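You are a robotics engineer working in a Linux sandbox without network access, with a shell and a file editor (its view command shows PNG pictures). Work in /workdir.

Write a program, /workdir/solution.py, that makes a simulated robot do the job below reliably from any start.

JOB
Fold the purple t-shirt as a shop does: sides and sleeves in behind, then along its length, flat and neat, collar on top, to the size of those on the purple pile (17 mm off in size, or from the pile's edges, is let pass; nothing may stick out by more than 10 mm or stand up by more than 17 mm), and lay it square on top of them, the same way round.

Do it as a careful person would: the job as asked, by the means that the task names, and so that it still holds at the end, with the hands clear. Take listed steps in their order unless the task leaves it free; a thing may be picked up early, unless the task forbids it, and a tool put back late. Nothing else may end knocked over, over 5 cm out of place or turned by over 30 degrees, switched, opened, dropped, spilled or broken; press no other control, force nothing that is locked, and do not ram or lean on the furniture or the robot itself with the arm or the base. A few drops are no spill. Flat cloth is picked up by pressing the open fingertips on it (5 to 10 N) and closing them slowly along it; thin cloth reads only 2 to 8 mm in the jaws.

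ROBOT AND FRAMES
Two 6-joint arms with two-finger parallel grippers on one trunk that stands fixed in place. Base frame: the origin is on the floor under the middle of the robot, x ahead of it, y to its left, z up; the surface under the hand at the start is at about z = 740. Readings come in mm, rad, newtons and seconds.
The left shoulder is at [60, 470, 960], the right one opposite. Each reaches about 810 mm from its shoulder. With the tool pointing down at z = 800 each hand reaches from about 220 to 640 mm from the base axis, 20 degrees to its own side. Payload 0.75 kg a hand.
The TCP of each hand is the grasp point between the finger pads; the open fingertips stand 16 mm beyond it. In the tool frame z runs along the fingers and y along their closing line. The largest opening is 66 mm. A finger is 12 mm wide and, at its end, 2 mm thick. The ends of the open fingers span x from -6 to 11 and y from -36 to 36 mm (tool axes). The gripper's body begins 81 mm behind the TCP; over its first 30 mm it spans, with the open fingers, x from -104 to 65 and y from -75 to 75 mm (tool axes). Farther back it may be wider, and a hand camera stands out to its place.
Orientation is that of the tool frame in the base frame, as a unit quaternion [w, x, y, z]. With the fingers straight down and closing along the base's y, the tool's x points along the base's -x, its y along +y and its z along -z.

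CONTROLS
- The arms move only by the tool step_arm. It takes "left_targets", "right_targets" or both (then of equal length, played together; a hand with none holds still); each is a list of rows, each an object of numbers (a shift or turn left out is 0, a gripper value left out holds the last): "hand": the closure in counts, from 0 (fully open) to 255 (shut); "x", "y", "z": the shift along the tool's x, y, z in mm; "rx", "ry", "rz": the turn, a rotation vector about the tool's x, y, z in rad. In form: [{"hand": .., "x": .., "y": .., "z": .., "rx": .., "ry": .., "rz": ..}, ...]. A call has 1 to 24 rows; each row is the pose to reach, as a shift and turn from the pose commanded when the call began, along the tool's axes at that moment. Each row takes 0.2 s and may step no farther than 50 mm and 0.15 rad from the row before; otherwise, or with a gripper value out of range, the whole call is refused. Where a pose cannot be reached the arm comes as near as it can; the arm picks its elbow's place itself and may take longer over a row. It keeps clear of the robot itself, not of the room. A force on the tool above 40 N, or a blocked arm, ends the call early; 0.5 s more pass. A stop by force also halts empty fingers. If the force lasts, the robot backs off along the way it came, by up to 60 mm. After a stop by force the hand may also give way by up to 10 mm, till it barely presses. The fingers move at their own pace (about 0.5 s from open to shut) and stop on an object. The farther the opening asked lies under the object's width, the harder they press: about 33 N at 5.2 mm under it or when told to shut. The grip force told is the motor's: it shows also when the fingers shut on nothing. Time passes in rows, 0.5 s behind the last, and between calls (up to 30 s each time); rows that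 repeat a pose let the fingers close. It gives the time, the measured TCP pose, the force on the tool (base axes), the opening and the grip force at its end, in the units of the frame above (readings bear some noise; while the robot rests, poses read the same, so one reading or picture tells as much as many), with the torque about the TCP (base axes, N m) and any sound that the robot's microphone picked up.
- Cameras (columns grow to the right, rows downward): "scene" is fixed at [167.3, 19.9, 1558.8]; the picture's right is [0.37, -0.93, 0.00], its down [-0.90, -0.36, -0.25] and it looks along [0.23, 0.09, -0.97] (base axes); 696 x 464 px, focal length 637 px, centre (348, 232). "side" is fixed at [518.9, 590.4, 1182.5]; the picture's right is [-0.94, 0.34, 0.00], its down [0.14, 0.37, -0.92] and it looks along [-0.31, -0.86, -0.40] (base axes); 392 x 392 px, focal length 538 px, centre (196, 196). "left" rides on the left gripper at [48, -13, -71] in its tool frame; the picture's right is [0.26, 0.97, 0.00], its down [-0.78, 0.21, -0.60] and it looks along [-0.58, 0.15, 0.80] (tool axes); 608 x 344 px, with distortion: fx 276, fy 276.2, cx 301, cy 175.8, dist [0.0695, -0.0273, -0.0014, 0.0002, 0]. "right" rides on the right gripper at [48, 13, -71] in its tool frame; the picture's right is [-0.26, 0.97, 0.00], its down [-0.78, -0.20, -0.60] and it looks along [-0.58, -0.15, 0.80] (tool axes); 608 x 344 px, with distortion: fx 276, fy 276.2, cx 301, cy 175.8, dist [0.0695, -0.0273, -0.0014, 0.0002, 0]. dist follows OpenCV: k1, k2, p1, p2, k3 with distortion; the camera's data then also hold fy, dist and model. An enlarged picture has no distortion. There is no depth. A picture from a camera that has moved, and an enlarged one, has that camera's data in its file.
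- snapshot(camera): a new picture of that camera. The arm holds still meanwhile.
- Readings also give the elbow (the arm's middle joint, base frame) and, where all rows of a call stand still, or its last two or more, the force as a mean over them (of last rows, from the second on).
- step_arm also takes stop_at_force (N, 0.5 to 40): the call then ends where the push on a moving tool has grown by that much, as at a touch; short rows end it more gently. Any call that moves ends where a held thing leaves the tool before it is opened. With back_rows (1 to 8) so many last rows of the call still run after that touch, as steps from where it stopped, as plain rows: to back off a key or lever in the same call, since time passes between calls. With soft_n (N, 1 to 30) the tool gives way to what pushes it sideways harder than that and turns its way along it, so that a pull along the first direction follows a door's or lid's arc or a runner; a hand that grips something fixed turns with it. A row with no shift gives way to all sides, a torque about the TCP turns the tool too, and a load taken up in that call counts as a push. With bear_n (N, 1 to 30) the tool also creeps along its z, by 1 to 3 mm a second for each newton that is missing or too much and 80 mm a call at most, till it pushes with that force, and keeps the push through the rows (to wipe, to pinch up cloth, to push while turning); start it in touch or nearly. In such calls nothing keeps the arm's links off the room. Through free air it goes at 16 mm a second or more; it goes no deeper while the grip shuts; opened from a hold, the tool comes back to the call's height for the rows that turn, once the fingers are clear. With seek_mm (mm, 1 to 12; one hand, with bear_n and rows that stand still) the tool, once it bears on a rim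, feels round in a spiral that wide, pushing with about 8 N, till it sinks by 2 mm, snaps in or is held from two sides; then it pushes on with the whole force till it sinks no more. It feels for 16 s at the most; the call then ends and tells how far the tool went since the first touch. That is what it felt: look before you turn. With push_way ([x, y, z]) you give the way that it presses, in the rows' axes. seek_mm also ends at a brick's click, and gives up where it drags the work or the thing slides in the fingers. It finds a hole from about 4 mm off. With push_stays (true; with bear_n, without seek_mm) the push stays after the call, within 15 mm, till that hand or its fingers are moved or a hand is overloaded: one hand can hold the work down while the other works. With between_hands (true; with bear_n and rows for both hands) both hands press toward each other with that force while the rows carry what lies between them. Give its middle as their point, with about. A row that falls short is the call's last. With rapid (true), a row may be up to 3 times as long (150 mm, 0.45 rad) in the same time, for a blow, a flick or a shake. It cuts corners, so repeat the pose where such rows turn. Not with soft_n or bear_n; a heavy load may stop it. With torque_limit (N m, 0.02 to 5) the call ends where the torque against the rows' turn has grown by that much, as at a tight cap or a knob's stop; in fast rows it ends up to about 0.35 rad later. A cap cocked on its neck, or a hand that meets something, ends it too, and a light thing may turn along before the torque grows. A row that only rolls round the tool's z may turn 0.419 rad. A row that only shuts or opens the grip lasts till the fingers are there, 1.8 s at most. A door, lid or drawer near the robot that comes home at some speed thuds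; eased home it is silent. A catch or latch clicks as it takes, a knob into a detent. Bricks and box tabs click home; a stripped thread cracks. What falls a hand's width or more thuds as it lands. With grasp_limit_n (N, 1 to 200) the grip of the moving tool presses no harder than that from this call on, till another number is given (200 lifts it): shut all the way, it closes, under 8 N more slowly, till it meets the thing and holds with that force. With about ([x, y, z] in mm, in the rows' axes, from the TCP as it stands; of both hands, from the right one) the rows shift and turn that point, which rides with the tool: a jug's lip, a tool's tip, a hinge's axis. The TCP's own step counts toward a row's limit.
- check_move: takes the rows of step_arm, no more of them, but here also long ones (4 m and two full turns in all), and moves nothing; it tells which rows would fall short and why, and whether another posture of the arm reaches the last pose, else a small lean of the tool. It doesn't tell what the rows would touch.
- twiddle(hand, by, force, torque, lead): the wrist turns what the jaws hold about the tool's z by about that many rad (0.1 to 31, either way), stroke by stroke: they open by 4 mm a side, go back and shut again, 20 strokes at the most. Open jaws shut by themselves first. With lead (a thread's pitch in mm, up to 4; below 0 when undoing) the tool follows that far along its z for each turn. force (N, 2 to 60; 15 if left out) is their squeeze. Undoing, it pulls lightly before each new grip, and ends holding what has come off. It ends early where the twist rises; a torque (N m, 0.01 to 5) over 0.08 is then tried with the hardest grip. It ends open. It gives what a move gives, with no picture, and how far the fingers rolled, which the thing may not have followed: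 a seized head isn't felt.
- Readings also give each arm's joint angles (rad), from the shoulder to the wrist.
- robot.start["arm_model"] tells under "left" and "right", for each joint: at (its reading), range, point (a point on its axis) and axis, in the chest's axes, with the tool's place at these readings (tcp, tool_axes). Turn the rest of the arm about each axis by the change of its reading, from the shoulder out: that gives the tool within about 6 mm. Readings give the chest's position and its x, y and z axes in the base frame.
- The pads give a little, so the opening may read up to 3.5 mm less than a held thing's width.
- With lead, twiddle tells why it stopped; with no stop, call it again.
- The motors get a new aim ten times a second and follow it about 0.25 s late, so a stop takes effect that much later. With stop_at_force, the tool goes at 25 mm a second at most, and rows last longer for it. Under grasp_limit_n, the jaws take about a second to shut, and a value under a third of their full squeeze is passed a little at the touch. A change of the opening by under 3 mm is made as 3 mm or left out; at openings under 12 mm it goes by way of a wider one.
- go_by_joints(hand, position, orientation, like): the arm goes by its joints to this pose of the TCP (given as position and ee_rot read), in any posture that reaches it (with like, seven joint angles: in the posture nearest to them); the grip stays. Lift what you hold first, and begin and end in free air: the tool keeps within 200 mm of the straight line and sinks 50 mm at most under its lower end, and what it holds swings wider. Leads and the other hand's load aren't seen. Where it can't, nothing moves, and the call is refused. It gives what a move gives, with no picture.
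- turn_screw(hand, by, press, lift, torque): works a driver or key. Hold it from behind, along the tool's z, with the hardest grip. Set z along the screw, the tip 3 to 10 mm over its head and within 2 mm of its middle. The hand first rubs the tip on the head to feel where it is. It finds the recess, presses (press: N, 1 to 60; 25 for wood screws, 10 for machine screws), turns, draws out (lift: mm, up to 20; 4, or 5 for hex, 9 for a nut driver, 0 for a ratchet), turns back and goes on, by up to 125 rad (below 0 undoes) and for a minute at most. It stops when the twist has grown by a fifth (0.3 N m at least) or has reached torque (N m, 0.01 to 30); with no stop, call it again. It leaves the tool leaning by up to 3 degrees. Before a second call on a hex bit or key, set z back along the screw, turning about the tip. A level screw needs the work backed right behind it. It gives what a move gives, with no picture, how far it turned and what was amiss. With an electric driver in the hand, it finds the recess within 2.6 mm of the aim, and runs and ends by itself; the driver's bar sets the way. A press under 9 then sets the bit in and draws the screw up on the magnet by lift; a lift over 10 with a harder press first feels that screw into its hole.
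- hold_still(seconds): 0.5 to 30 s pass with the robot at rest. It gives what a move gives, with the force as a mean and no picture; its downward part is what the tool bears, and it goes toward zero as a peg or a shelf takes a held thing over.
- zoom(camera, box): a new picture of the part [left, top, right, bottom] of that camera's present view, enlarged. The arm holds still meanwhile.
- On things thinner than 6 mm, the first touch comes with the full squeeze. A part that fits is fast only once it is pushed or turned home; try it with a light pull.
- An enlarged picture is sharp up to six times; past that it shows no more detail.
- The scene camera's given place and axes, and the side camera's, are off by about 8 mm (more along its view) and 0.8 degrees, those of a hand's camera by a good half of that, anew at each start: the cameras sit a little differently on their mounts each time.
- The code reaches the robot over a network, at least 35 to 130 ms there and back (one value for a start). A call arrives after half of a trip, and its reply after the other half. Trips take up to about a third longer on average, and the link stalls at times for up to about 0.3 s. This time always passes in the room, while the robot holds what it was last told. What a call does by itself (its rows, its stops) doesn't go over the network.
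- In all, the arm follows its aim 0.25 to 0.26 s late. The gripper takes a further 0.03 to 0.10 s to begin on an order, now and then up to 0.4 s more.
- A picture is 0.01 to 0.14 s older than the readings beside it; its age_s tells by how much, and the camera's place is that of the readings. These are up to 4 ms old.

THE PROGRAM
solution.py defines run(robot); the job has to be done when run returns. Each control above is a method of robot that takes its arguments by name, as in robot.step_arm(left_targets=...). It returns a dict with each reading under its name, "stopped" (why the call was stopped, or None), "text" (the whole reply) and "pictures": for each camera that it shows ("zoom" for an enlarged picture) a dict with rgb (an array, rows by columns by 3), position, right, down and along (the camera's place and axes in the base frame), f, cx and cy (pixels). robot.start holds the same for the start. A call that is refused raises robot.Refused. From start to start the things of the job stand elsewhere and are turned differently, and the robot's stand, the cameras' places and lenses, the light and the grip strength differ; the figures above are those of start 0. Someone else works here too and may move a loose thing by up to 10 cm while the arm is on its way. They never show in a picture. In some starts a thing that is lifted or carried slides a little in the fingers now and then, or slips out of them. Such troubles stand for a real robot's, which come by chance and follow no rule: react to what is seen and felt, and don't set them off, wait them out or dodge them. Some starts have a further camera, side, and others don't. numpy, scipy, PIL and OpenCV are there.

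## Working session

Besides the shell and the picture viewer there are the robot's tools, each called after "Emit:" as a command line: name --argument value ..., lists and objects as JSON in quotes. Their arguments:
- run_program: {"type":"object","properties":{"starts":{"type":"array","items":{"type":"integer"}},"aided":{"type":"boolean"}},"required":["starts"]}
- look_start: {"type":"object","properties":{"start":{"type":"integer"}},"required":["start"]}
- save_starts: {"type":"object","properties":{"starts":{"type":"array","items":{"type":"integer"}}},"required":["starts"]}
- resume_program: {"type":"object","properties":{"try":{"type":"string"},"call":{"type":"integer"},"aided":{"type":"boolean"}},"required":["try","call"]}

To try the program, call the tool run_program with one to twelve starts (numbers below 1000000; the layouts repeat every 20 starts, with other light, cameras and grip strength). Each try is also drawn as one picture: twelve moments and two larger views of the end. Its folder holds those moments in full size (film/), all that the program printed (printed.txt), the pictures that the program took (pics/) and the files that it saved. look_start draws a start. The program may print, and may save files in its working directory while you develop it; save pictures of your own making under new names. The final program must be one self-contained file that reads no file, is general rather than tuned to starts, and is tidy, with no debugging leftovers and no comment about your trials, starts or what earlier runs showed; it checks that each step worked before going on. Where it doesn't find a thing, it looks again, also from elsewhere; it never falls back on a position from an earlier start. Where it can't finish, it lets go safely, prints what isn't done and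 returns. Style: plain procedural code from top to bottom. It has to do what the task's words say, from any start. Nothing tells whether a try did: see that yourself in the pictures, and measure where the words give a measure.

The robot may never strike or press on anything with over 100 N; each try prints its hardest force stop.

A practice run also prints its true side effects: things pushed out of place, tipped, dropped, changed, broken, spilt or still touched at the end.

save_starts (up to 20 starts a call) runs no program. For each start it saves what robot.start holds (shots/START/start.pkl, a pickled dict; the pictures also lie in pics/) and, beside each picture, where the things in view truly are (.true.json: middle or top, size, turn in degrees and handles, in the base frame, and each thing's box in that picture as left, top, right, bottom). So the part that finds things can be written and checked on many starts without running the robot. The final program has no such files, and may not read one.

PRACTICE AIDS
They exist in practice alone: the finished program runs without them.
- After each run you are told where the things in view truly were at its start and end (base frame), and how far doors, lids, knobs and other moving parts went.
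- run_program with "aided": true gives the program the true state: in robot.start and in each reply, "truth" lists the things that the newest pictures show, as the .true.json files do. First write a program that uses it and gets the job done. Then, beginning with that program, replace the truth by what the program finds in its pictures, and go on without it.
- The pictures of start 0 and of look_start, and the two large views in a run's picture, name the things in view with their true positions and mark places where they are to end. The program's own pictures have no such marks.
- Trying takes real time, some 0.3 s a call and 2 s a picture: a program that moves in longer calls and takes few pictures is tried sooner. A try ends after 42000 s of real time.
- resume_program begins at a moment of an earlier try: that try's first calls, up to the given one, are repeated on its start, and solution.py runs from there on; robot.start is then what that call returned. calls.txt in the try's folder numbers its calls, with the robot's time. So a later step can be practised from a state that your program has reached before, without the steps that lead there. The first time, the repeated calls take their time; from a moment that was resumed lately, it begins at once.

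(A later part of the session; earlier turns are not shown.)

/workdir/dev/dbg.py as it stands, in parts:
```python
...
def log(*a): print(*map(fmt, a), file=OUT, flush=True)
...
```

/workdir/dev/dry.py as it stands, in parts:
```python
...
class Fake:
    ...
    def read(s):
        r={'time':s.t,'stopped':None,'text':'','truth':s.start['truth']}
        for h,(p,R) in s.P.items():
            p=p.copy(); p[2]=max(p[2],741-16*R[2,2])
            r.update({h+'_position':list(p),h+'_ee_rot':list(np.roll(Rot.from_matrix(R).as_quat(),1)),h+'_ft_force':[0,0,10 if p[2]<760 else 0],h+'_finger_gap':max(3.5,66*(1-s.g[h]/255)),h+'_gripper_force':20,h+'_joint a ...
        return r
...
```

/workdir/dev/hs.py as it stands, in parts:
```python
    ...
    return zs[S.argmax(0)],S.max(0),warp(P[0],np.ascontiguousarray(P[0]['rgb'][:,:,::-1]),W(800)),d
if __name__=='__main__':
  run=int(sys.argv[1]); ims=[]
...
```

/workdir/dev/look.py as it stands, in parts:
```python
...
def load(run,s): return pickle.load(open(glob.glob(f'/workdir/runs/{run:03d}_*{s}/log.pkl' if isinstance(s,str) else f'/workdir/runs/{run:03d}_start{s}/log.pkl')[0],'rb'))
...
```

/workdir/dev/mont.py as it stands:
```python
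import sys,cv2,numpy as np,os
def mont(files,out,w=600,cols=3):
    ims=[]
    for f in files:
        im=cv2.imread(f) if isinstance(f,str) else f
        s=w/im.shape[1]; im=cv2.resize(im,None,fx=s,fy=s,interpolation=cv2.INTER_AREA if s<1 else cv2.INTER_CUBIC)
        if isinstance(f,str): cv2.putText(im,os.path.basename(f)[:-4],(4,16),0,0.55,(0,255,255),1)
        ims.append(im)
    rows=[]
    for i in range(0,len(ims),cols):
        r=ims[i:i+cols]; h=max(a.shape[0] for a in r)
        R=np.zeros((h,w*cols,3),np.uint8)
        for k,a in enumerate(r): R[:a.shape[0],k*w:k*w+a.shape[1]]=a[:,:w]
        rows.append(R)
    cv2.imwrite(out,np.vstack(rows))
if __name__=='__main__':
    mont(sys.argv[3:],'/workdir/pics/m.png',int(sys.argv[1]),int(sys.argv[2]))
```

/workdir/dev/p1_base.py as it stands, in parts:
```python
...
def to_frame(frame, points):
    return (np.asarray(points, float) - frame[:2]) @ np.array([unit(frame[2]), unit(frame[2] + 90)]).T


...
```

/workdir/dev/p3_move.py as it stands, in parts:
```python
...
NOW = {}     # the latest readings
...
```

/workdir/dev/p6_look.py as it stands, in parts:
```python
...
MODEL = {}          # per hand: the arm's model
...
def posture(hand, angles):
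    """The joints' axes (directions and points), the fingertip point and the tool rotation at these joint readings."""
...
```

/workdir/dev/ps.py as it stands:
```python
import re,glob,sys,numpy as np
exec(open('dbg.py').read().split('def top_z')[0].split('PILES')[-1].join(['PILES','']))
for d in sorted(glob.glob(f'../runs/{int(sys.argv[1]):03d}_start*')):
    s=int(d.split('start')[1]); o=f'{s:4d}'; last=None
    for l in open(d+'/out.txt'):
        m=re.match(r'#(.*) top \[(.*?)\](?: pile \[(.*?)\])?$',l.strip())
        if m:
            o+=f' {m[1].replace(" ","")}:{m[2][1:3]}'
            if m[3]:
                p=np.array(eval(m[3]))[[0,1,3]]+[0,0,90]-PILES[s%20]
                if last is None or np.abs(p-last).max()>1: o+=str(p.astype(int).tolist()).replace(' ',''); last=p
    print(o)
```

```bash
cd /workdir/dev; ls runs 2>/dev/null; ls /workdir/runs | tail -30; cat vt.py t11.py lt.py
```

```text
027_start5
027_start6
027_start7
027_start9
028_start0
028_start10
028_start11
028_start12
028_start13
028_start14
028_start15
028_start17
028_start19
028_start2
028_start5
028_start8
031_start11
031_start12
031_start14
031_start17
031_start19
031_start2
031_start903
031_start905
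031_start918
031_start921
031_start923
031_start928
032_start903
033_start903
# vt.py RUN s1,s2,... [tag] : views from above, in the (final true) pile frame
from look import *
import sys,re
exec(open('p1_base.py').read())
run=int(sys.argv[1]); ims=[]; tag=sys.argv[3] if len(sys.argv)>3 else 'after'
for s in map(int,sys.argv[2].split(',')):
    L=load(run,s); T=[t for x in L[::-1] for t in x[1].get('truth',[])]
    p=[t for t in T if t['name'].startswith('folded') and t['centre'][2]>760][0]; c=np.r_[p['centre'][:2],p['yaw']+90]
    t=[t for t in T if t['name']=='purple t-shirt'][0]; I=lambda a:np.round(to_frame(c,np.array(a)[...,:2])).astype(int).tolist()
    print(s,'own',I(t['own_corners']),'neck',I(t['neck']),'top',t['top_z'],'c',I(t['centre']),t['centre'][2],'corners',I(t['corners']))
    P=pics(L,tag,'left')
    if not P: continue
    im=bright(top(P[-1],c[0]-190,c[0]+190,c[1]-190,c[1]+190,1.2,797))
    M=cv2.getRotationMatrix2D((228,228),-c[2],1); ims.append(lab(cv2.warpAffine(im,M,(456,456))[43:413,43:413],s))
mont(ims,'../pics/m.png',370,4)
from look import *
import re
for f in ('p1_base','p2_vis','p3_move','p6_look'): exec(open(f+'.py').read())
np.set_printoptions(suppress=True,linewidth=200,precision=1)
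NOW.update({'chest position':[0,0,960],'chest axes':np.eye(3)}); R=[]
for d in sorted(glob.glob('../runs/028_start*')+glob.glob('../runs/031_start*')):
    s=int(d.split('start')[1]); T=open(d+'/out.txt').read().split('\n'); g=lambda k:[[float(x) for x in re.findall(r'-?\d+\.?\d*|nan',l)] for l in T if l.startswith(k)]
    if not g('error'): continue
    L=pickle.load(open(d+'/log.pkl','rb')); MODEL.update(pickle.load(open(f'/workdir/shots/{s%20}/start.pkl','rb'))['arm_model'])
    off=np.radians(g('fit')[0][:7]); i=[k for k,x in enumerate(L) if x[0]=='scooped'][0]
    q=L[i-1][1]['left_joint angles']; rot=np.degrees(off@posture('left',q)['turns'])
    tops=[x['top_z'] for x in L[i+1][1]['truth'] if x['name']=='purple t-shirt']
    tag='before' if '031' in d else 'after'; j=[k for k,x in enumerate(L) if x[0]==tag][0]
    t=[x for x in L[j][1]['truth'] if x['name']=='purple t-shirt'][0]; pile=np.array(g('pile')[-1][:3]); C=to_frame(pile,np.array(t['corners'])[:,:2])
    c=lambda sx,sy:C[np.argmax(C@[sx,sy])]
    skew=np.degrees((c(1,1)[1]+c(1,-1)[1]-c(-1,1)[1]-c(-1,-1)[1])/400); skew2=np.degrees((c(1,-1)[0]+c(-1,-1)[0]-c(1,1)[0]-c(-1,1)[0])/360)
    R.append((g('error')[-1][0],*rot,tops[0],t['top_z'],skew,skew2,*to_frame(pile,t['centre'][:2]),*to_frame(pile,t['neck'][:2]),(c(-1,1)+c(-1,-1))[0]/2,g('packet')[-1][3],d[8:]))
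print('err rx ry rz laid end skew skew2 cx cy neckx necky crease len')
for r in sorted(R): print(np.array(r[:-1]),r[-1])
A=np.array([r[:-1] for r in R if r[-1]!='031_start903']); names=[r[-1] for r in R if r[-1]!='031_start903']
H=np.array([[float(x) for x in re.findall(r'-?\d+\.?\d*',[l for l in open('../runs/'+n+'/out.txt') if l.startswith('held')][-1])][:2] for n in names])
F=dict(err=A[:,0],rx=A[:,1],ry=A[:,2],rz=A[:,3],len=A[:,13]-226,hx=H[:,0]-12,hy=H[:,1]-45)
import itertools
for tn,y in (('skew',A[:,6]),('skew2',A[:,7]),('laid',np.maximum(A[:,4],835))):
    out=[]
    for k in (1,2,3):
        for c in itertools.combinations(F,k):
            X=np.c_[np.ones(len(A)),np.array([F[n] for n in c]).T]; b=np.linalg.lstsq(X,y,rcond=None)[0]; h=np.diag(X@np.linalg.pinv(X))
            out.append((np.sqrt(np.mean(((y-X@b)/(1-h))**2)),c,b))
    print(tn,'sd',round(y.std(),1))
    for o in sorted(out,key=lambda o:o[0])[:5]: print('  ',round(o[0],2),o[1],np.round(o[2],2).tolist())
from look import *
import re
for d in sorted(sum([glob.glob(f'../runs/{int(r):03d}_start*') for r in sys.argv[1:]],[])):
    T=open(d+'/out.txt').read().split('\n'); g=lambda k:[[float(x) for x in re.findall(r'-?\d+\.?\d*|nan',l)] for l in T if l.startswith(k)]
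    if not g('error'): continue
    L=pickle.load(open(d+'/log.pkl','rb')); tops=[]; on=False
    for i,(t,r,c) in enumerate(L):
        on|=t=='scooped'
        if on and t=='move' and len(tops)<4: tops+=[int(x['top_z']) for x in r.get('truth',[]) if x['name']=='purple t-shirt']
    print(d[8:],'err',g('error')[-1][:2],'j5..7',g('fit')[0][4:7],'held',g('held')[-1],'tops',tops)
```

```bash
cd /workdir/dev && python3 t11.py; python3 vt.py 31 2,11,12,14,17,19,903,905,918,921,923,928 after
```

```text
err rx ry rz laid end skew skew2 cx cy neckx necky crease len
[ -21.9   -2.3    0.3    2.8  841.   816.     6.    -0.8   -9.7   11.3   91.2   24.4 -106.7  224.8] 031_start918
[-17.7  -0.9   0.8   2.1 835.  821.    2.3  -2.7  -2.   -1.1 101.6  16.1 -96.9 223.2] 031_start12
[-16.2  -2.1   0.2   0.5 799.  823.    3.8  -0.9  -2.1  -4.   95.4  10.7 -96.5 220.5] 028_start0
[ -14.9   -2.2    3.5    4.4  839.   821.     6.4    4.3  -16.1    1.8   87.2   27.8 -112.7  222.5] 028_start13
[ -12.2   -5.5   -1.5    0.1  841.   814.     2.3    2.6  -12.1    4.    83.4   27.2 -106.6  236.3] 028_start8
[ -11.7   -2.9    1.     2.6  840.   816.     5.3    0.3  -15.6    5.5   86.6   26.7 -111.6  226.6] 031_start14
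[-10.5  -0.7   1.    1.  848.  822.    4.5  -2.1  -5.6  -2.3  94.3  15.9 -98.5 220.7] 031_start17
[ -10.3   -1.2    0.6    1.   851.   824.     1.4   -0.7   -3.1    3.1  103.3   15.5 -100.2  223.5] 028_start17
[ -6.2  -1.9   0.3   0.1 838.  820.    1.6  -4.9  -8.7   0.6  92.2   5.1 -99.9 227. ] 031_start928
[  -5.    -1.3   -3.3   -1.4  830.   817.    -0.2   -2.2  -14.1    2.1   91.2   11.5 -112.7  227.2] 028_start5
[  -3.9   -1.3   -4.2   -1.8  832.   817.    -1.8   -6.2  -17.9    2.8   88.9   16.7 -111.3  230. ] 031_start905
[   2.2   -2.1    0.7    0.7  834.   816.    -3.3   -3.4  -19.8    1.8   85.6    6.8 -113.5  230.6] 031_start921
[   2.3   -1.8   -0.9   -2.1  841.   820.    -1.8   -5.1   -5.1   -7.3  102.6   -6.9 -103.4  229.4] 028_start15
[   8.9    1.4   -2.7   -1.2  855.   819.     3.     0.3  -30.2    0.8   72.    12.6 -123.5  226. ] 028_start19
[   9.     1.9   -3.    -1.3  838.   826.     0.3   -3.4  -27.3    1.6   77.3    5.  -120.9  232.4] 031_start19
[ 14.4   0.7  -2.   -3.4 859.  828.   -3.5  -5.9 -14.2  -6.1  84.5  -4.7 -96.6 224.6] 031_start11
[  15.     1.7    2.     0.1  854.   816.    -3.6   -1.8  -11.8  -13.1  100.9  -12.9 -109.6  231.6] 028_start10
[  24.7    2.3   -1.7   -1.9  856.   832.    -2.8   -4.6  -26.7   -7.3   83.3   -3.7 -113.2  230.1] 031_start2
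[  27.1    3.4   -4.1   -3.2  850.   818.    -6.9   -9.2  -20.7   -9.1   90.2  -13.6 -116.2  235.1] 031_start923
[ 28.5   4.   -3.3  -3.4 850.  850.   -0.1   3.4 -11.2   4.7  96.5  -2.1 -74.5 236.6] 031_start903
skew sd 3.6
   1.75 ('err', 'hx', 'hy') [0.71, -0.27, -0.36, -0.4]
   1.82 ('err', 'hy') [0.5, -0.27, -0.49]
   1.9 ('err', 'rz', 'hy') [0.57, -0.22, 0.37, -0.43]
   1.92 ('err', 'rz', 'hx') [0.82, -0.17, 0.55, -0.52]
   1.94 ('err', 'rx', 'hy') [0.44, -0.26, -0.11, -0.51]
skew2 sd 3.1
   2.29 ('rz',) [-2.36, 1.15]
   2.41 ('ry', 'rz') [-2.47, -0.18, 1.3]
   2.43 ('err', 'rz') [-2.39, -0.02, 1.05]
   2.48 ('rz', 'hx') [-2.22, 1.15, -0.2]
   2.53 ('rx', 'rz') [-2.62, -0.32, 0.97]
laid sd 8.0
   6.12 ('ry', 'rz', 'hy') [845.58, 2.52, -3.22, -1.33]
   6.25 ('err', 'hy') [844.27, 0.24, -1.02]
   6.28 ('err', 'ry', 'hy') [844.94, 0.31, 0.89, -0.93]
   6.53 ('err', 'rz', 'hy') [844.29, 0.25, 0.13, -1.0]
   6.68 ('err', 'ry') [844.87, 0.44, 1.13]
2 own [[86, 58], [71, -42], [15, 42], [0, -68]] neck [81, 5] top 810.0 c [-26, -13] 792.0 corners [[78, 87], [-119, 74], [-123, -99], [75, -99]]
11 own [[68, 88], [59, -37], [15, 40], [-14, -49]] neck [69, -4] top 817.0 c [-33, -8] 794.0 corners [[68, 88], [-107, 87], [-134, -86], [59, -103]]
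12 own [[104, 70], [89, -38], [36, 34], [18, -57]] neck [96, 12] top 814.0 c [-6, -6] 793.0 corners [[-100, 79], [-101, -97], [84, -99], [101, 97]]
14 own [[95, 95], [86, -23], [22, 54], [10, -51]] neck [85, 26] top 812.0 c [-16, 2] 792.0 corners [[92, 107], [-118, 84], [-109, -90], [88, -74]]
17 own [[92, 94], [64, -28], [14, 39], [-6, -45]] neck [72, 15] top 813.0 c [-29, -7] 792.0 corners [[-129, 75], [-118, -103], [68, -94], [87, 107]]
19 own [[91, 67], [65, -29], [19, 60], [12, -56]] neck [89, 8] top 814.0 c [-18, 0] 793.0 corners [[90, 89], [-107, 86], [-118, -83], [82, -86]]
903 own [[85, 105], [63, -30], [10, 54], [35, 65]] neck [89, 34] top 813.0 c [-22, 35] 789.0 corners [[-100, 120], [-129, -47], [66, -71], [83, 132]]
905 own [[94, 87], [61, -39], [21, 36], [-13, -41]] neck [75, 19] top 813.0 c [-28, 7] 792.0 corners [[-110, 104], [-135, -66], [57, -108], [94, 107]]
918 own [[106, 91], [94, -38], [24, 49], [17, -43]] neck [94, 10] top 812.0 c [-9, -3] 792.0 corners [[100, 110], [-108, 73], [-106, -89], [87, -88]]
921 own [[78, 55], [59, -27], [6, 47], [-27, -44]] neck [65, 8] top 811.0 c [-39, 3] 791.0 corners [[79, 88], [-123, 101], [-138, -75], [51, -94]]
923 own [[76, 47], [38, -50], [8, 35], [-33, -70]] neck [67, -17] top 811.0 c [-44, -16] 789.0 corners [[-130, 79], [-143, -88], [48, -114], [75, 69]]
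928 own [[108, 98], [85, -33], [16, 34], [10, -52]] neck [90, 3] top 811.0 c [-12, -4] 792.0 corners [[-106, 85], [-110, -92], [82, -99], [106, 108]]
```

View /workdir/pics/m.png

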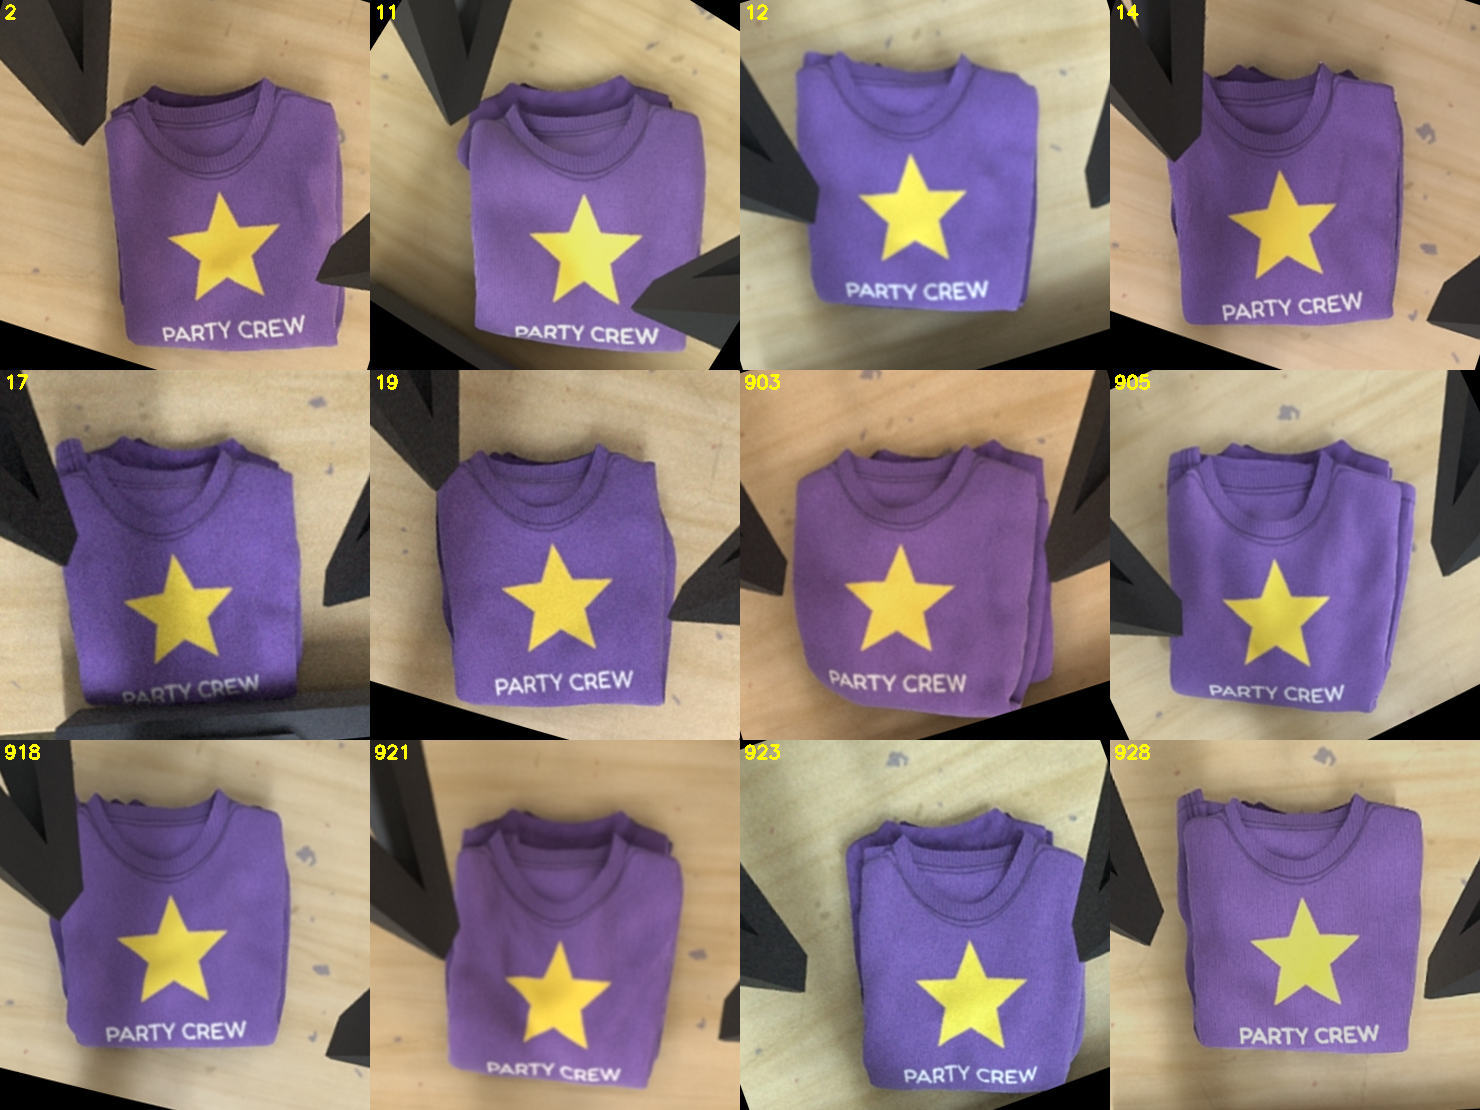

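```bash
cd /workdir/dev && python3 vt.py 31 2,11,12,14,17,19,903,905,918,921,923,928 before >/dev/null; python3 ps.py 31; python3 lt.py 28 31
```

```text
  11 laid:59[0,0,0] out:28 before:28 pat0:24 pat65:24 tip-10060:24 tip-100-60:24 tip-1000:24[4,3,1] tip6050:20 tip060:17 after:17
  12 laid:33[0,0,0] out:21 before:21 pat0:20 pat65:19 tip-10060:17 tip-100-60:18 tip-1000:18 tip6050:16 tip060:14 after:14
  14 laid:40[0,0,0] out:16 before:16 pat0:15 pat65:14 tip-10060:13 tip-100-60:13 tip-1000:13 tip6050:13 tip060:12 after:12
  17 laid:48[0,0,0] out:22 before:22 pat0:16 pat65:15 tip-10060:14 tip-100-60:13 tip-1000:13 tip6050:13 tip060:13 after:13
  19 laid:38[0,-1,1] out:26 before:26 pat0:21 pat65:16 tip-10060:15 tip-100-60:14 tip-1000:14 tip6050:14 tip060:14 after:14
   2 laid:57[-3,8,-1] out:32 before:32 pat0:28 pat65:28 tip-10060:22[9,7,-4] tip-100-60:12 tip-1000:13 tip6050:12 tip060:10 after:10
 903 laid:50[-6,-21,1] out:50 before:50 pat0:44 pat65:43 tip-10060:35 tip-100-60:13 tip-1000:13 tip6050:13 tip060:13 after:13
 905 laid:29[-1,-1,0] out:17 before:17 pat0:17 pat65:17 tip-10060:16[1,-3,-1] tip-100-60:18[14,-7,0] tip-1000:20 tip6050:17 tip060:13[9,-12,3] after:13
 918 laid:41[-2,3,2] out:16 before:16 pat0:16 pat65:16 tip-10060:14 tip-100-60:14 tip-1000:14 tip6050:14 tip060:12 after:12
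 921 laid:33[0,1,0] out:16 before:16 pat0:15 pat65:15 tip-10060:12[7,-3,-2] tip-100-60:14[18,1,0] tip-1000:15 tip6050:14 tip060:11 after:11
 923 laid:40[1,2,-1] out:18 before:18 pat0:18 pat65:18 tip-10060:16 tip-100-60:15[19,2,-2] tip-1000:15 tip6050:13 tip060:11 after:11
 928 laid:32[0,0,0] out:20 before:20 pat0:19 pat65:14 tip-10060:13 tip-100-60:13 tip-1000:13 tip6050:12 tip060:11 after:11
028_start0 err [-16.2, 1.8] j5..7 [1.0, 1.6, 0.2] held [13.9, 46.8, 220.5, 185.2, 7.1] tops [841, 841, 832, 823]
028_start10 err [15.0, 9.8] j5..7 [-4.0, -1.2, 5.3] held [13.2, 42.0, 231.6, 185.7, 8.2] tops [854, 853, 853, 816]
028_start13 err [-14.9, -3.7] j5..7 [1.9, -0.2, 5.1] held [9.9, 46.3, 222.5, 184.1, 7.6] tops [839, 830, 821, 821]
028_start15 err [2.3, 14.7] j5..7 [-2.2, 1.6, 1.0] held [12.0, 45.6, 229.4, 184.9, 8.8] tops [841, 831, 820, 820]
028_start17 err [-10.3, 2.2] j5..7 [0.8, 0.5, 0.9] held [12.9, 45.7, 223.5, 184.0, 6.8] tops [851, 850, 837, 824]
028_start19 err [8.9, -0.3] j5..7 [-1.2, -1.5, -1.6] held [11.0, 36.9, 226.0, 185.4, 8.0] tops [855, 855, 836, 819]
028_start5 err [-5.0, 4.2] j5..7 [0.0, 0.5, -2.3] held [11.9, 49.0, 227.2, 185.0, 6.7] tops [830, 825, 824, 817]
028_start8 err [-12.2, 3.3] j5..7 [0.5, 3.1, 1.3] held [15.9, 52.1, 236.3, 196.7, 7.4] tops [841, 830, 820, 814]
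031_start11 err [14.4, 10.1] j5..7 [-3.3, 0.4, -0.7] held [13.2, 44.0, 224.6, 182.5, 6.8] tops [859, 860, 828, 828]
031_start12 err [-17.7, -2.4] j5..7 [1.8, 0.0, 0.8] held [15.6, 49.6, 223.2, 188.4, 7.3] tops [835, 833, 831, 821]
031_start14 err [-11.7, -2.7] j5..7 [1.8, 0.8, 2.3] held [11.8, 44.7, 226.6, 183.9, 7.6] tops [840, 831, 816, 816]
031_start17 err [-10.5, -0.2] j5..7 [0.7, 0.4, 0.9] held [9.7, 46.2, 220.7, 185.9, 6.5] tops [848, 841, 822, 822]
031_start19 err [9.0, -1.3] j5..7 [-1.3, -1.8, -2.0] held [9.0, 42.9, 232.4, 181.4, 8.0] tops [838, 829, 826, 826]
031_start2 err [24.7, 12.4] j5..7 [-4.1, -1.5, 1.2] held [12.6, 42.2, 230.1, 182.3, 8.3] tops [856, 857, 855, 832]
031_start903 err [28.5, 10.3] j5..7 [-4.4, -2.2, -1.7] held [12.3, 43.1, 236.6, 181.2, 7.1] tops [850, 849, 850, 850]
031_start905 err [-3.9, 2.2] j5..7 [-0.0, 0.6, -3.1] held [12.3, 47.1, 230.0, 190.0, 7.0] tops [832, 829, 822, 817]
031_start918 err [-21.9, -4.0] j5..7 [3.1, 0.5, 0.4] held [15.0, 42.4, 224.8, 182.0, 7.0] tops [841, 834, 816, 816]
031_start921 err [2.2, 7.9] j5..7 [-0.7, 0.5, 2.8] held [13.4, 47.3, 230.6, 185.4, 6.7] tops [834, 833, 821, 816]
031_start923 err [27.1, 9.0] j5..7 [-4.3, -2.1, -1.7] held [13.3, 44.0, 235.1, 184.8, 7.2] tops [850, 840, 829, 818]
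031_start928 err [-6.2, 3.7] j5..7 [0.0, 1.3, 1.1] held [14.3, 48.7, 227.0, 186.7, 6.8] tops [838, 832, 829, 820]
```

View /workdir/pics/m.png

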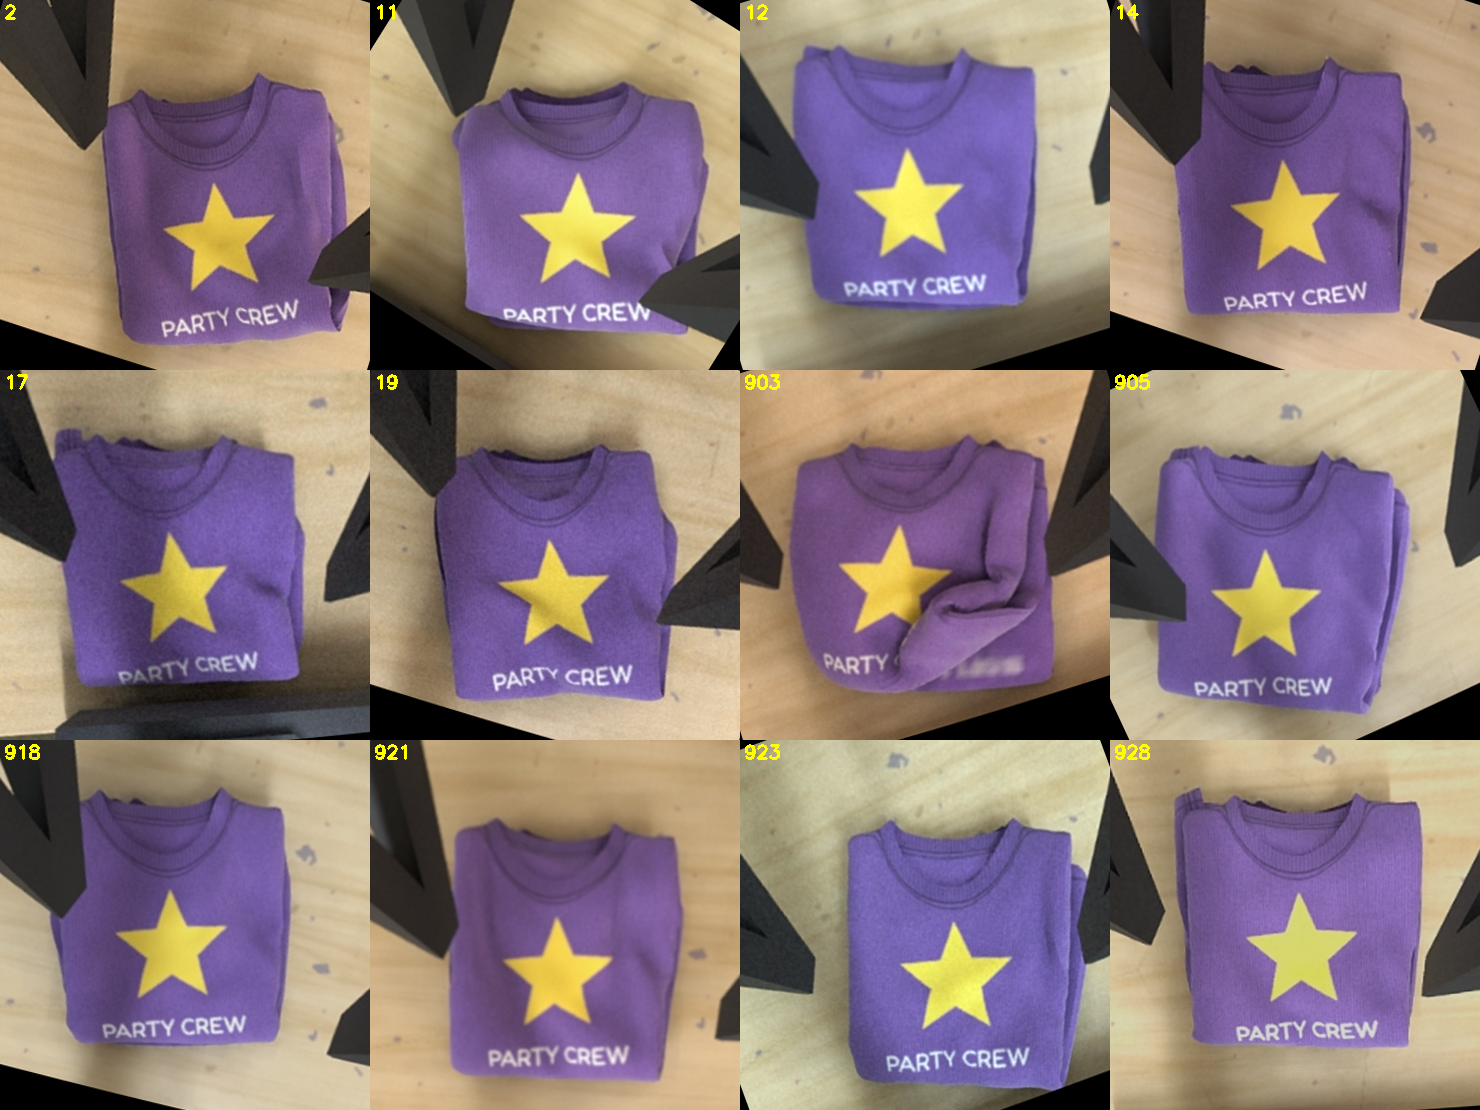

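```bash
cd /workdir/dev && cat > ev.py <<'EOF'
# ev.py RUN... : placement in the true pile frame at the tag (env TAG, default before/after)
from look import *
import re, os, itertools
for f in ('p1_base','p2_vis','p3_move','p6_look'): exec(open(f+'.py').read())
np.set_printoptions(suppress=True,linewidth=220,precision=1)
NOW.update({'chest position':[0,0,960],'chest axes':np.eye(3)})
def rows(runs, want=None):
    R=[]
    for d in sorted(sum([glob.glob(f'../runs/{int(r):03d}_start*') for r in runs],[])):
        s=int(d.split('start')[1]); T=open(d+'/out.txt').read().split('\n'); g=lambda k:[[float(x) for x in re.findall(r'-?\d+\.?\d*|nan',l)] for l in T if l.startswith(k)]
        if not g('error') or not g('held'): continue
        L=pickle.load(open(d+'/log.pkl','rb')); MODEL.update(pickle.load(open(f'/workdir/shots/{s%20}/start.pkl','rb'))['arm_model'])
        tags=[x[0] for x in L]
        if 'scooped' not in tags: continue
        off=np.radians(g('fit')[0][:7]); i=len(tags)-1-tags[::-1].index('scooped')
        rot=np.degrees(off@posture('left',L[i-1][1]['left_joint angles'])['turns'])
        tag=want if want in tags else 'before' if 'before' in tags else 'after'
        if tag not in tags: continue
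        tr=L[tags.index(tag)][1]['truth']; t=[x for x in tr if x['name']=='purple t-shirt'][0]
        p=[x for x in tr if x['name'].startswith('folded') and x['centre'][2]>760][0]; pile=np.r_[p['centre'][:2],p['yaw']+90]
        p0=[x for l in L for x in l[1].get('truth',[]) if x['name'].startswith('folded') and x['centre'][2]>760][0]; pile0=np.r_[p0['centre'][:2],p0['yaw']+90]
        C=to_frame(pile,np.array(t['corners'])[:,:2]); c=lambda sx,sy:C[np.argmax(C@[sx,sy])]
        seen=np.array(g('pile')[-1][:3])
        R.append(dict(name=d[8:].replace('_start',':'),err=g('error')[-1][0],erry=g('error')[-1][1],rx=rot[0],ry=rot[1],rz=rot[2],len=g('packet')[-1][3]-226,wid=g('packet')[-1][4]-184,
          hx=g('held')[-1][0]-12,hy=g('held')[-1][1]-45,yaw=pile0[2],px=pile0[0]-380,py=pile0[1]-450,
          top=t['top_z'],skew=np.degrees((c(1,1)[1]+c(1,-1)[1]-c(-1,1)[1]-c(-1,-1)[1])/400),skew2=np.degrees((c(1,-1)[0]+c(-1,-1)[0]-c(1,1)[0]-c(-1,1)[0])/360),
          cx=to_frame(pile,t['centre'][:2])[0],cy=to_frame(pile,t['centre'][:2])[1],nx=to_frame(pile,t['neck'][:2])[0],ny=to_frame(pile,t['neck'][:2])[1],
          cr=(c(-1,1)+c(-1,-1))[0]/2,far=(c(1,1)+c(-1,1))[1]/2,near=(c(1,-1)+c(-1,-1))[1]/2,
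          sx=to_frame(pile0,seen[:2])[0],sy=to_frame(pile0,seen[:2])[1],sa=seen[2]-pile0[2],moved=np.linalg.norm(pile[:2]-pile0[:2])))
    return R
def table(R,keys):
    print(' '*8,*[f'{k:>6}' for k in keys])
    for r in sorted(R,key=lambda r:r['err']): print(f"{r['name']:8}",*[f'{r[k]:6.1f}' for k in keys])
    print('mean    ',*[f'{np.mean([r[k] for r in R]):6.1f}' for k in keys]); print('sd      ',*[f'{np.std([r[k] for r in R]):6.1f}' for k in keys])
def regress(R,target,feats='err erry rx ry rz len wid hx hy yaw px py'.split(),n=3):
    y=np.array([r[target] for r in R]); out=[]
    for k in (1,2,3):
        for c in itertools.combinations(feats,k):
            X=np.c_[np.ones(len(R)),[[r[f] for f in c] for r in R]]; b=np.linalg.lstsq(X,y,rcond=None)[0]; h=np.diag(X@np.linalg.pinv(X))
            out.append((np.sqrt(np.mean(((y-X@b)/(1-h))**2)),c,b))
    print(target,'sd',round(y.std(),1))
    for k in (1,2,3):
        for o in sorted([o for o in out if len(o[1])==k],key=lambda o:o[0])[:n if k<3 else 2]: print('  ',round(o[0],2),o[1],np.round(o[2],2).tolist())
if __name__=='__main__':
    R=rows(sys.argv[1:],os.environ.get('TAG'))
    table(R,'err rz len wid hx hy yaw top skew skew2 cx cy nx ny cr far near sx sy sa moved'.split())
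    if os.environ.get('REG'):
        R=[r for r in R if r['top']<845]
        for t in os.environ['REG'].split(','): regress(R,t,n=2)
EOF
REG=skew,skew2,cx,cy,cr python3 ev.py 28 31
```

```text
Traceback (most recent call last):
  File "/workdir/dev/ev.py", line 45, in <module>
    R=rows(sys.argv[1:],os.environ.get('TAG'))
  File "/workdir/dev/ev.py", line 16, in rows
    rot=np.degrees(off@posture('left',L[i-1][1]['left_joint angles'])['turns'])
                                      ~~~~~~~~~^^^^^^^^^^^^^^^^^^^^^
KeyError: 'left_joint angles'
```

```bash
cd /workdir/dev && sed -i "s/i=len(tags)-1-tags\[::-1\].index('scooped')/i=max(k for k in range(len(tags)) if tags[k]=='scooped' and tags[k-1]!='scooped')/" ev.py && REG=skew,skew2,cx,cy,cr python3 ev.py 28 31
```

```text
            err     rz    len    wid     hx     hy    yaw    top   skew  skew2     cx     cy     nx     ny     cr    far   near     sx     sy     sa  moved
031:918   -21.9    2.8   -1.2   -2.0    3.0   -2.6   11.0  816.0    5.1   -1.7   -6.7   -2.5   94.4    9.0 -103.8   91.8  -88.7    1.9  -10.6    1.1    3.6
031:12    -17.7    2.1   -2.8    4.4    3.6    4.6  -17.0  821.0    2.2   -2.8   -3.6   -5.3   99.9   11.7  -98.5   87.5  -91.9   -1.7   -4.2   -0.1    0.0
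028:0     -16.2    0.5   -5.5    1.2    1.9    1.8   31.0  823.0    2.7   -2.0   -8.5   -7.6   89.3    5.2 -103.0   82.4 -100.0   -7.2    0.2    0.9    4.2
028:13    -14.9    4.4   -3.5    0.1   -2.1    1.3   -8.0  821.0    6.2    4.1   -8.8   -2.2   94.7   23.4 -105.4   93.5  -88.4    7.6   -6.1   -0.2    2.0
028:8     -12.2    0.1   10.3   12.7    3.9    7.1   -3.0  814.0    1.0    1.3  -10.0   16.0   86.0   37.0 -104.5  110.0  -74.5    6.4   -7.0    1.7   19.4
031:14    -11.7    2.6    0.6   -0.1   -0.2   -0.3   18.0  816.0    6.0    1.1  -10.1   -2.0   91.9   20.6 -106.1   95.3  -86.2    5.6   -7.3    0.8    0.0
031:17    -10.5    1.0   -5.3    1.9   -2.3    1.2   -5.0  822.0    5.3   -1.1  -10.7   -3.9   89.0   15.8 -103.4   92.5  -96.0   -5.1   -1.5    0.9    0.0
028:17    -10.3    1.0   -2.5    0.0    0.9    0.7   -5.0  824.0   -0.5   -2.6  -11.9   25.6   94.9   34.3 -109.0  115.3  -62.6   -6.0   -1.8    1.0   24.1
031:928    -6.2    0.1    1.0    2.7    2.3    3.7   -3.0  820.0    2.5   -3.8  -10.9   -2.6   89.9    3.7 -102.1  100.3  -92.1   -2.1   -3.0    1.0    0.0
028:5      -5.0   -1.4    1.2    1.0   -0.1    4.0  -28.0  817.0   -0.7   -2.7  -10.0    6.0   95.4   14.5 -108.5  101.7  -81.3    3.7    2.4   -0.5    1.4
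031:905    -3.9   -1.8    4.0    6.0    0.3    2.1  -28.0  817.0   -3.0   -7.5  -12.7    6.8   94.4   18.5 -106.0  105.0  -85.3    4.7    2.3   -1.2    1.4
031:921     2.2    0.7    4.6    1.4    1.4    2.3    2.0  816.0   -2.0   -2.1  -13.0    0.5   92.3    7.8 -106.8   90.7  -85.2    6.9    0.1    1.3    1.0
028:15      2.3   -2.1    3.4    0.9    0.0    0.6   10.0  820.0    0.9   -2.4   -5.6   -3.1  102.0    2.3 -104.0   90.5  -92.5   -1.2    2.4    2.7    2.0
028:19      8.9   -1.2    0.0    1.4   -1.0   -8.1   15.0  819.0   -2.3   -5.2  -23.6   18.7   79.4   20.6 -116.7  109.9  -69.0    9.8   -2.3    2.5   18.9
031:19      9.0   -1.3    6.4   -2.6   -3.0   -2.1   15.0  826.0    1.4   -2.4  -15.5    0.3   89.0    5.7 -109.1   89.4  -80.1   11.6   -1.6    2.1    1.0
031:11     14.4   -3.4   -1.4   -1.5    1.2   -1.0   31.0  828.0   -1.8   -3.8  -13.2   -2.6   85.4    2.3  -95.9   95.3  -88.8    0.8    4.1    2.0    0.0
028:10     15.0    0.1    5.6    1.7    1.2   -3.0    8.0  816.0   -4.0   -2.2  -10.3    4.9  102.3    4.3 -108.2   94.5  -85.6    2.8    9.6    1.6    8.5
031:2      24.7   -1.9    4.1   -1.7    0.6   -2.8   21.0  832.0    0.9   -0.6  -12.7  -14.5   96.7   -3.3  -99.7   78.9 -100.2   13.3    2.9    3.0    8.5
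031:923    27.1   -3.2    9.1    0.8    1.3   -1.0  -18.0  818.0   -4.5   -6.8  -14.2   -1.7   96.8   -1.6 -110.3   91.1  -86.5    6.5   10.3    1.4    2.2
031:903    28.5   -3.4   10.6   -2.8    0.3   -1.9  -18.0  850.0   -0.1    3.4   -7.3   37.5  100.4   30.7  -70.6  123.3  -65.3    4.1   11.0    1.0   21.8
mean        0.1   -0.2    1.9    1.3    0.7    0.3    1.4  821.8    0.8   -2.0  -11.0    3.4   93.2   13.1 -103.6   96.9  -85.0    3.1   -0.0    1.1    6.0
sd         15.2    2.1    4.8    3.4    1.8    3.3   17.4    7.9    3.2    2.8    4.1   12.0    5.8   11.5    8.8   10.8   10.2    5.6    5.7    1.0    7.9
skew sd 3.2
   2.4 ('rz',) [0.89, 1.15]
   2.64 ('err',) [0.59, -0.16]
   2.27 ('rz', 'yaw') [0.78, 1.18, 0.04]
   2.39 ('rz', 'len') [1.15, 0.96, -0.19]
   2.26 ('rz', 'hy', 'yaw') [0.63, 1.11, 0.22, 0.06]
   2.27 ('rz', 'hx', 'yaw') [1.0, 1.19, -0.31, 0.04]
skew2 sd 2.6
   2.19 ('ry',) [-1.69, 0.86]
   2.19 ('rz',) [-2.22, 0.87]
   2.11 ('ry', 'px') [-1.89, 0.91, 0.01]
   2.11 ('erry', 'rz') [-2.88, 0.19, 1.24]
   2.02 ('err', 'rx', 'rz') [-2.62, 0.17, -0.86, 1.3]
   2.08 ('erry', 'rz', 'yaw') [-2.88, 0.17, 1.21, 0.04]
cx sd 4.1
   3.75 ('err',) [-11.39, -0.16]
   3.95 ('ry',) [-10.51, 0.96]
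   3.36 ('err', 'erry') [-13.44, -0.31, 0.53]
   3.49 ('ry', 'hy') [-10.91, 0.82, 0.68]
   3.27 ('err', 'erry', 'rx') [-13.56, -0.49, 0.72, 1.05]
   3.27 ('err', 'erry', 'rz') [-13.63, -0.25, 0.62, 0.75]
cy sd 9.4
   9.47 ('wid',) [0.06, 1.04]
   9.82 ('yaw',) [1.98, -0.15]
   9.67 ('erry', 'wid') [1.0, -0.26, 1.02]
   9.67 ('ry', 'wid') [-0.27, -0.55, 1.01]
   9.73 ('rx', 'wid', 'hy') [-0.98, -1.04, 1.67, -1.57]
   9.77 ('erry', 'rz', 'wid') [2.07, -0.59, -1.25, 1.02]
cr sd 4.6
   4.62 ('hx',) [-105.97, 0.96]
   4.77 ('len',) [-104.9, -0.29]
   4.39 ('len', 'hx') [-105.54, -0.36, 1.09]
   4.48 ('hy', 'yaw') [-106.12, 0.96, 0.15]
   4.47 ('wid', 'hx', 'hy') [-105.26, -0.73, 0.97, 0.81]
   4.5 ('rx', 'hy', 'yaw') [-105.73, 0.84, 1.39, 0.18]
```

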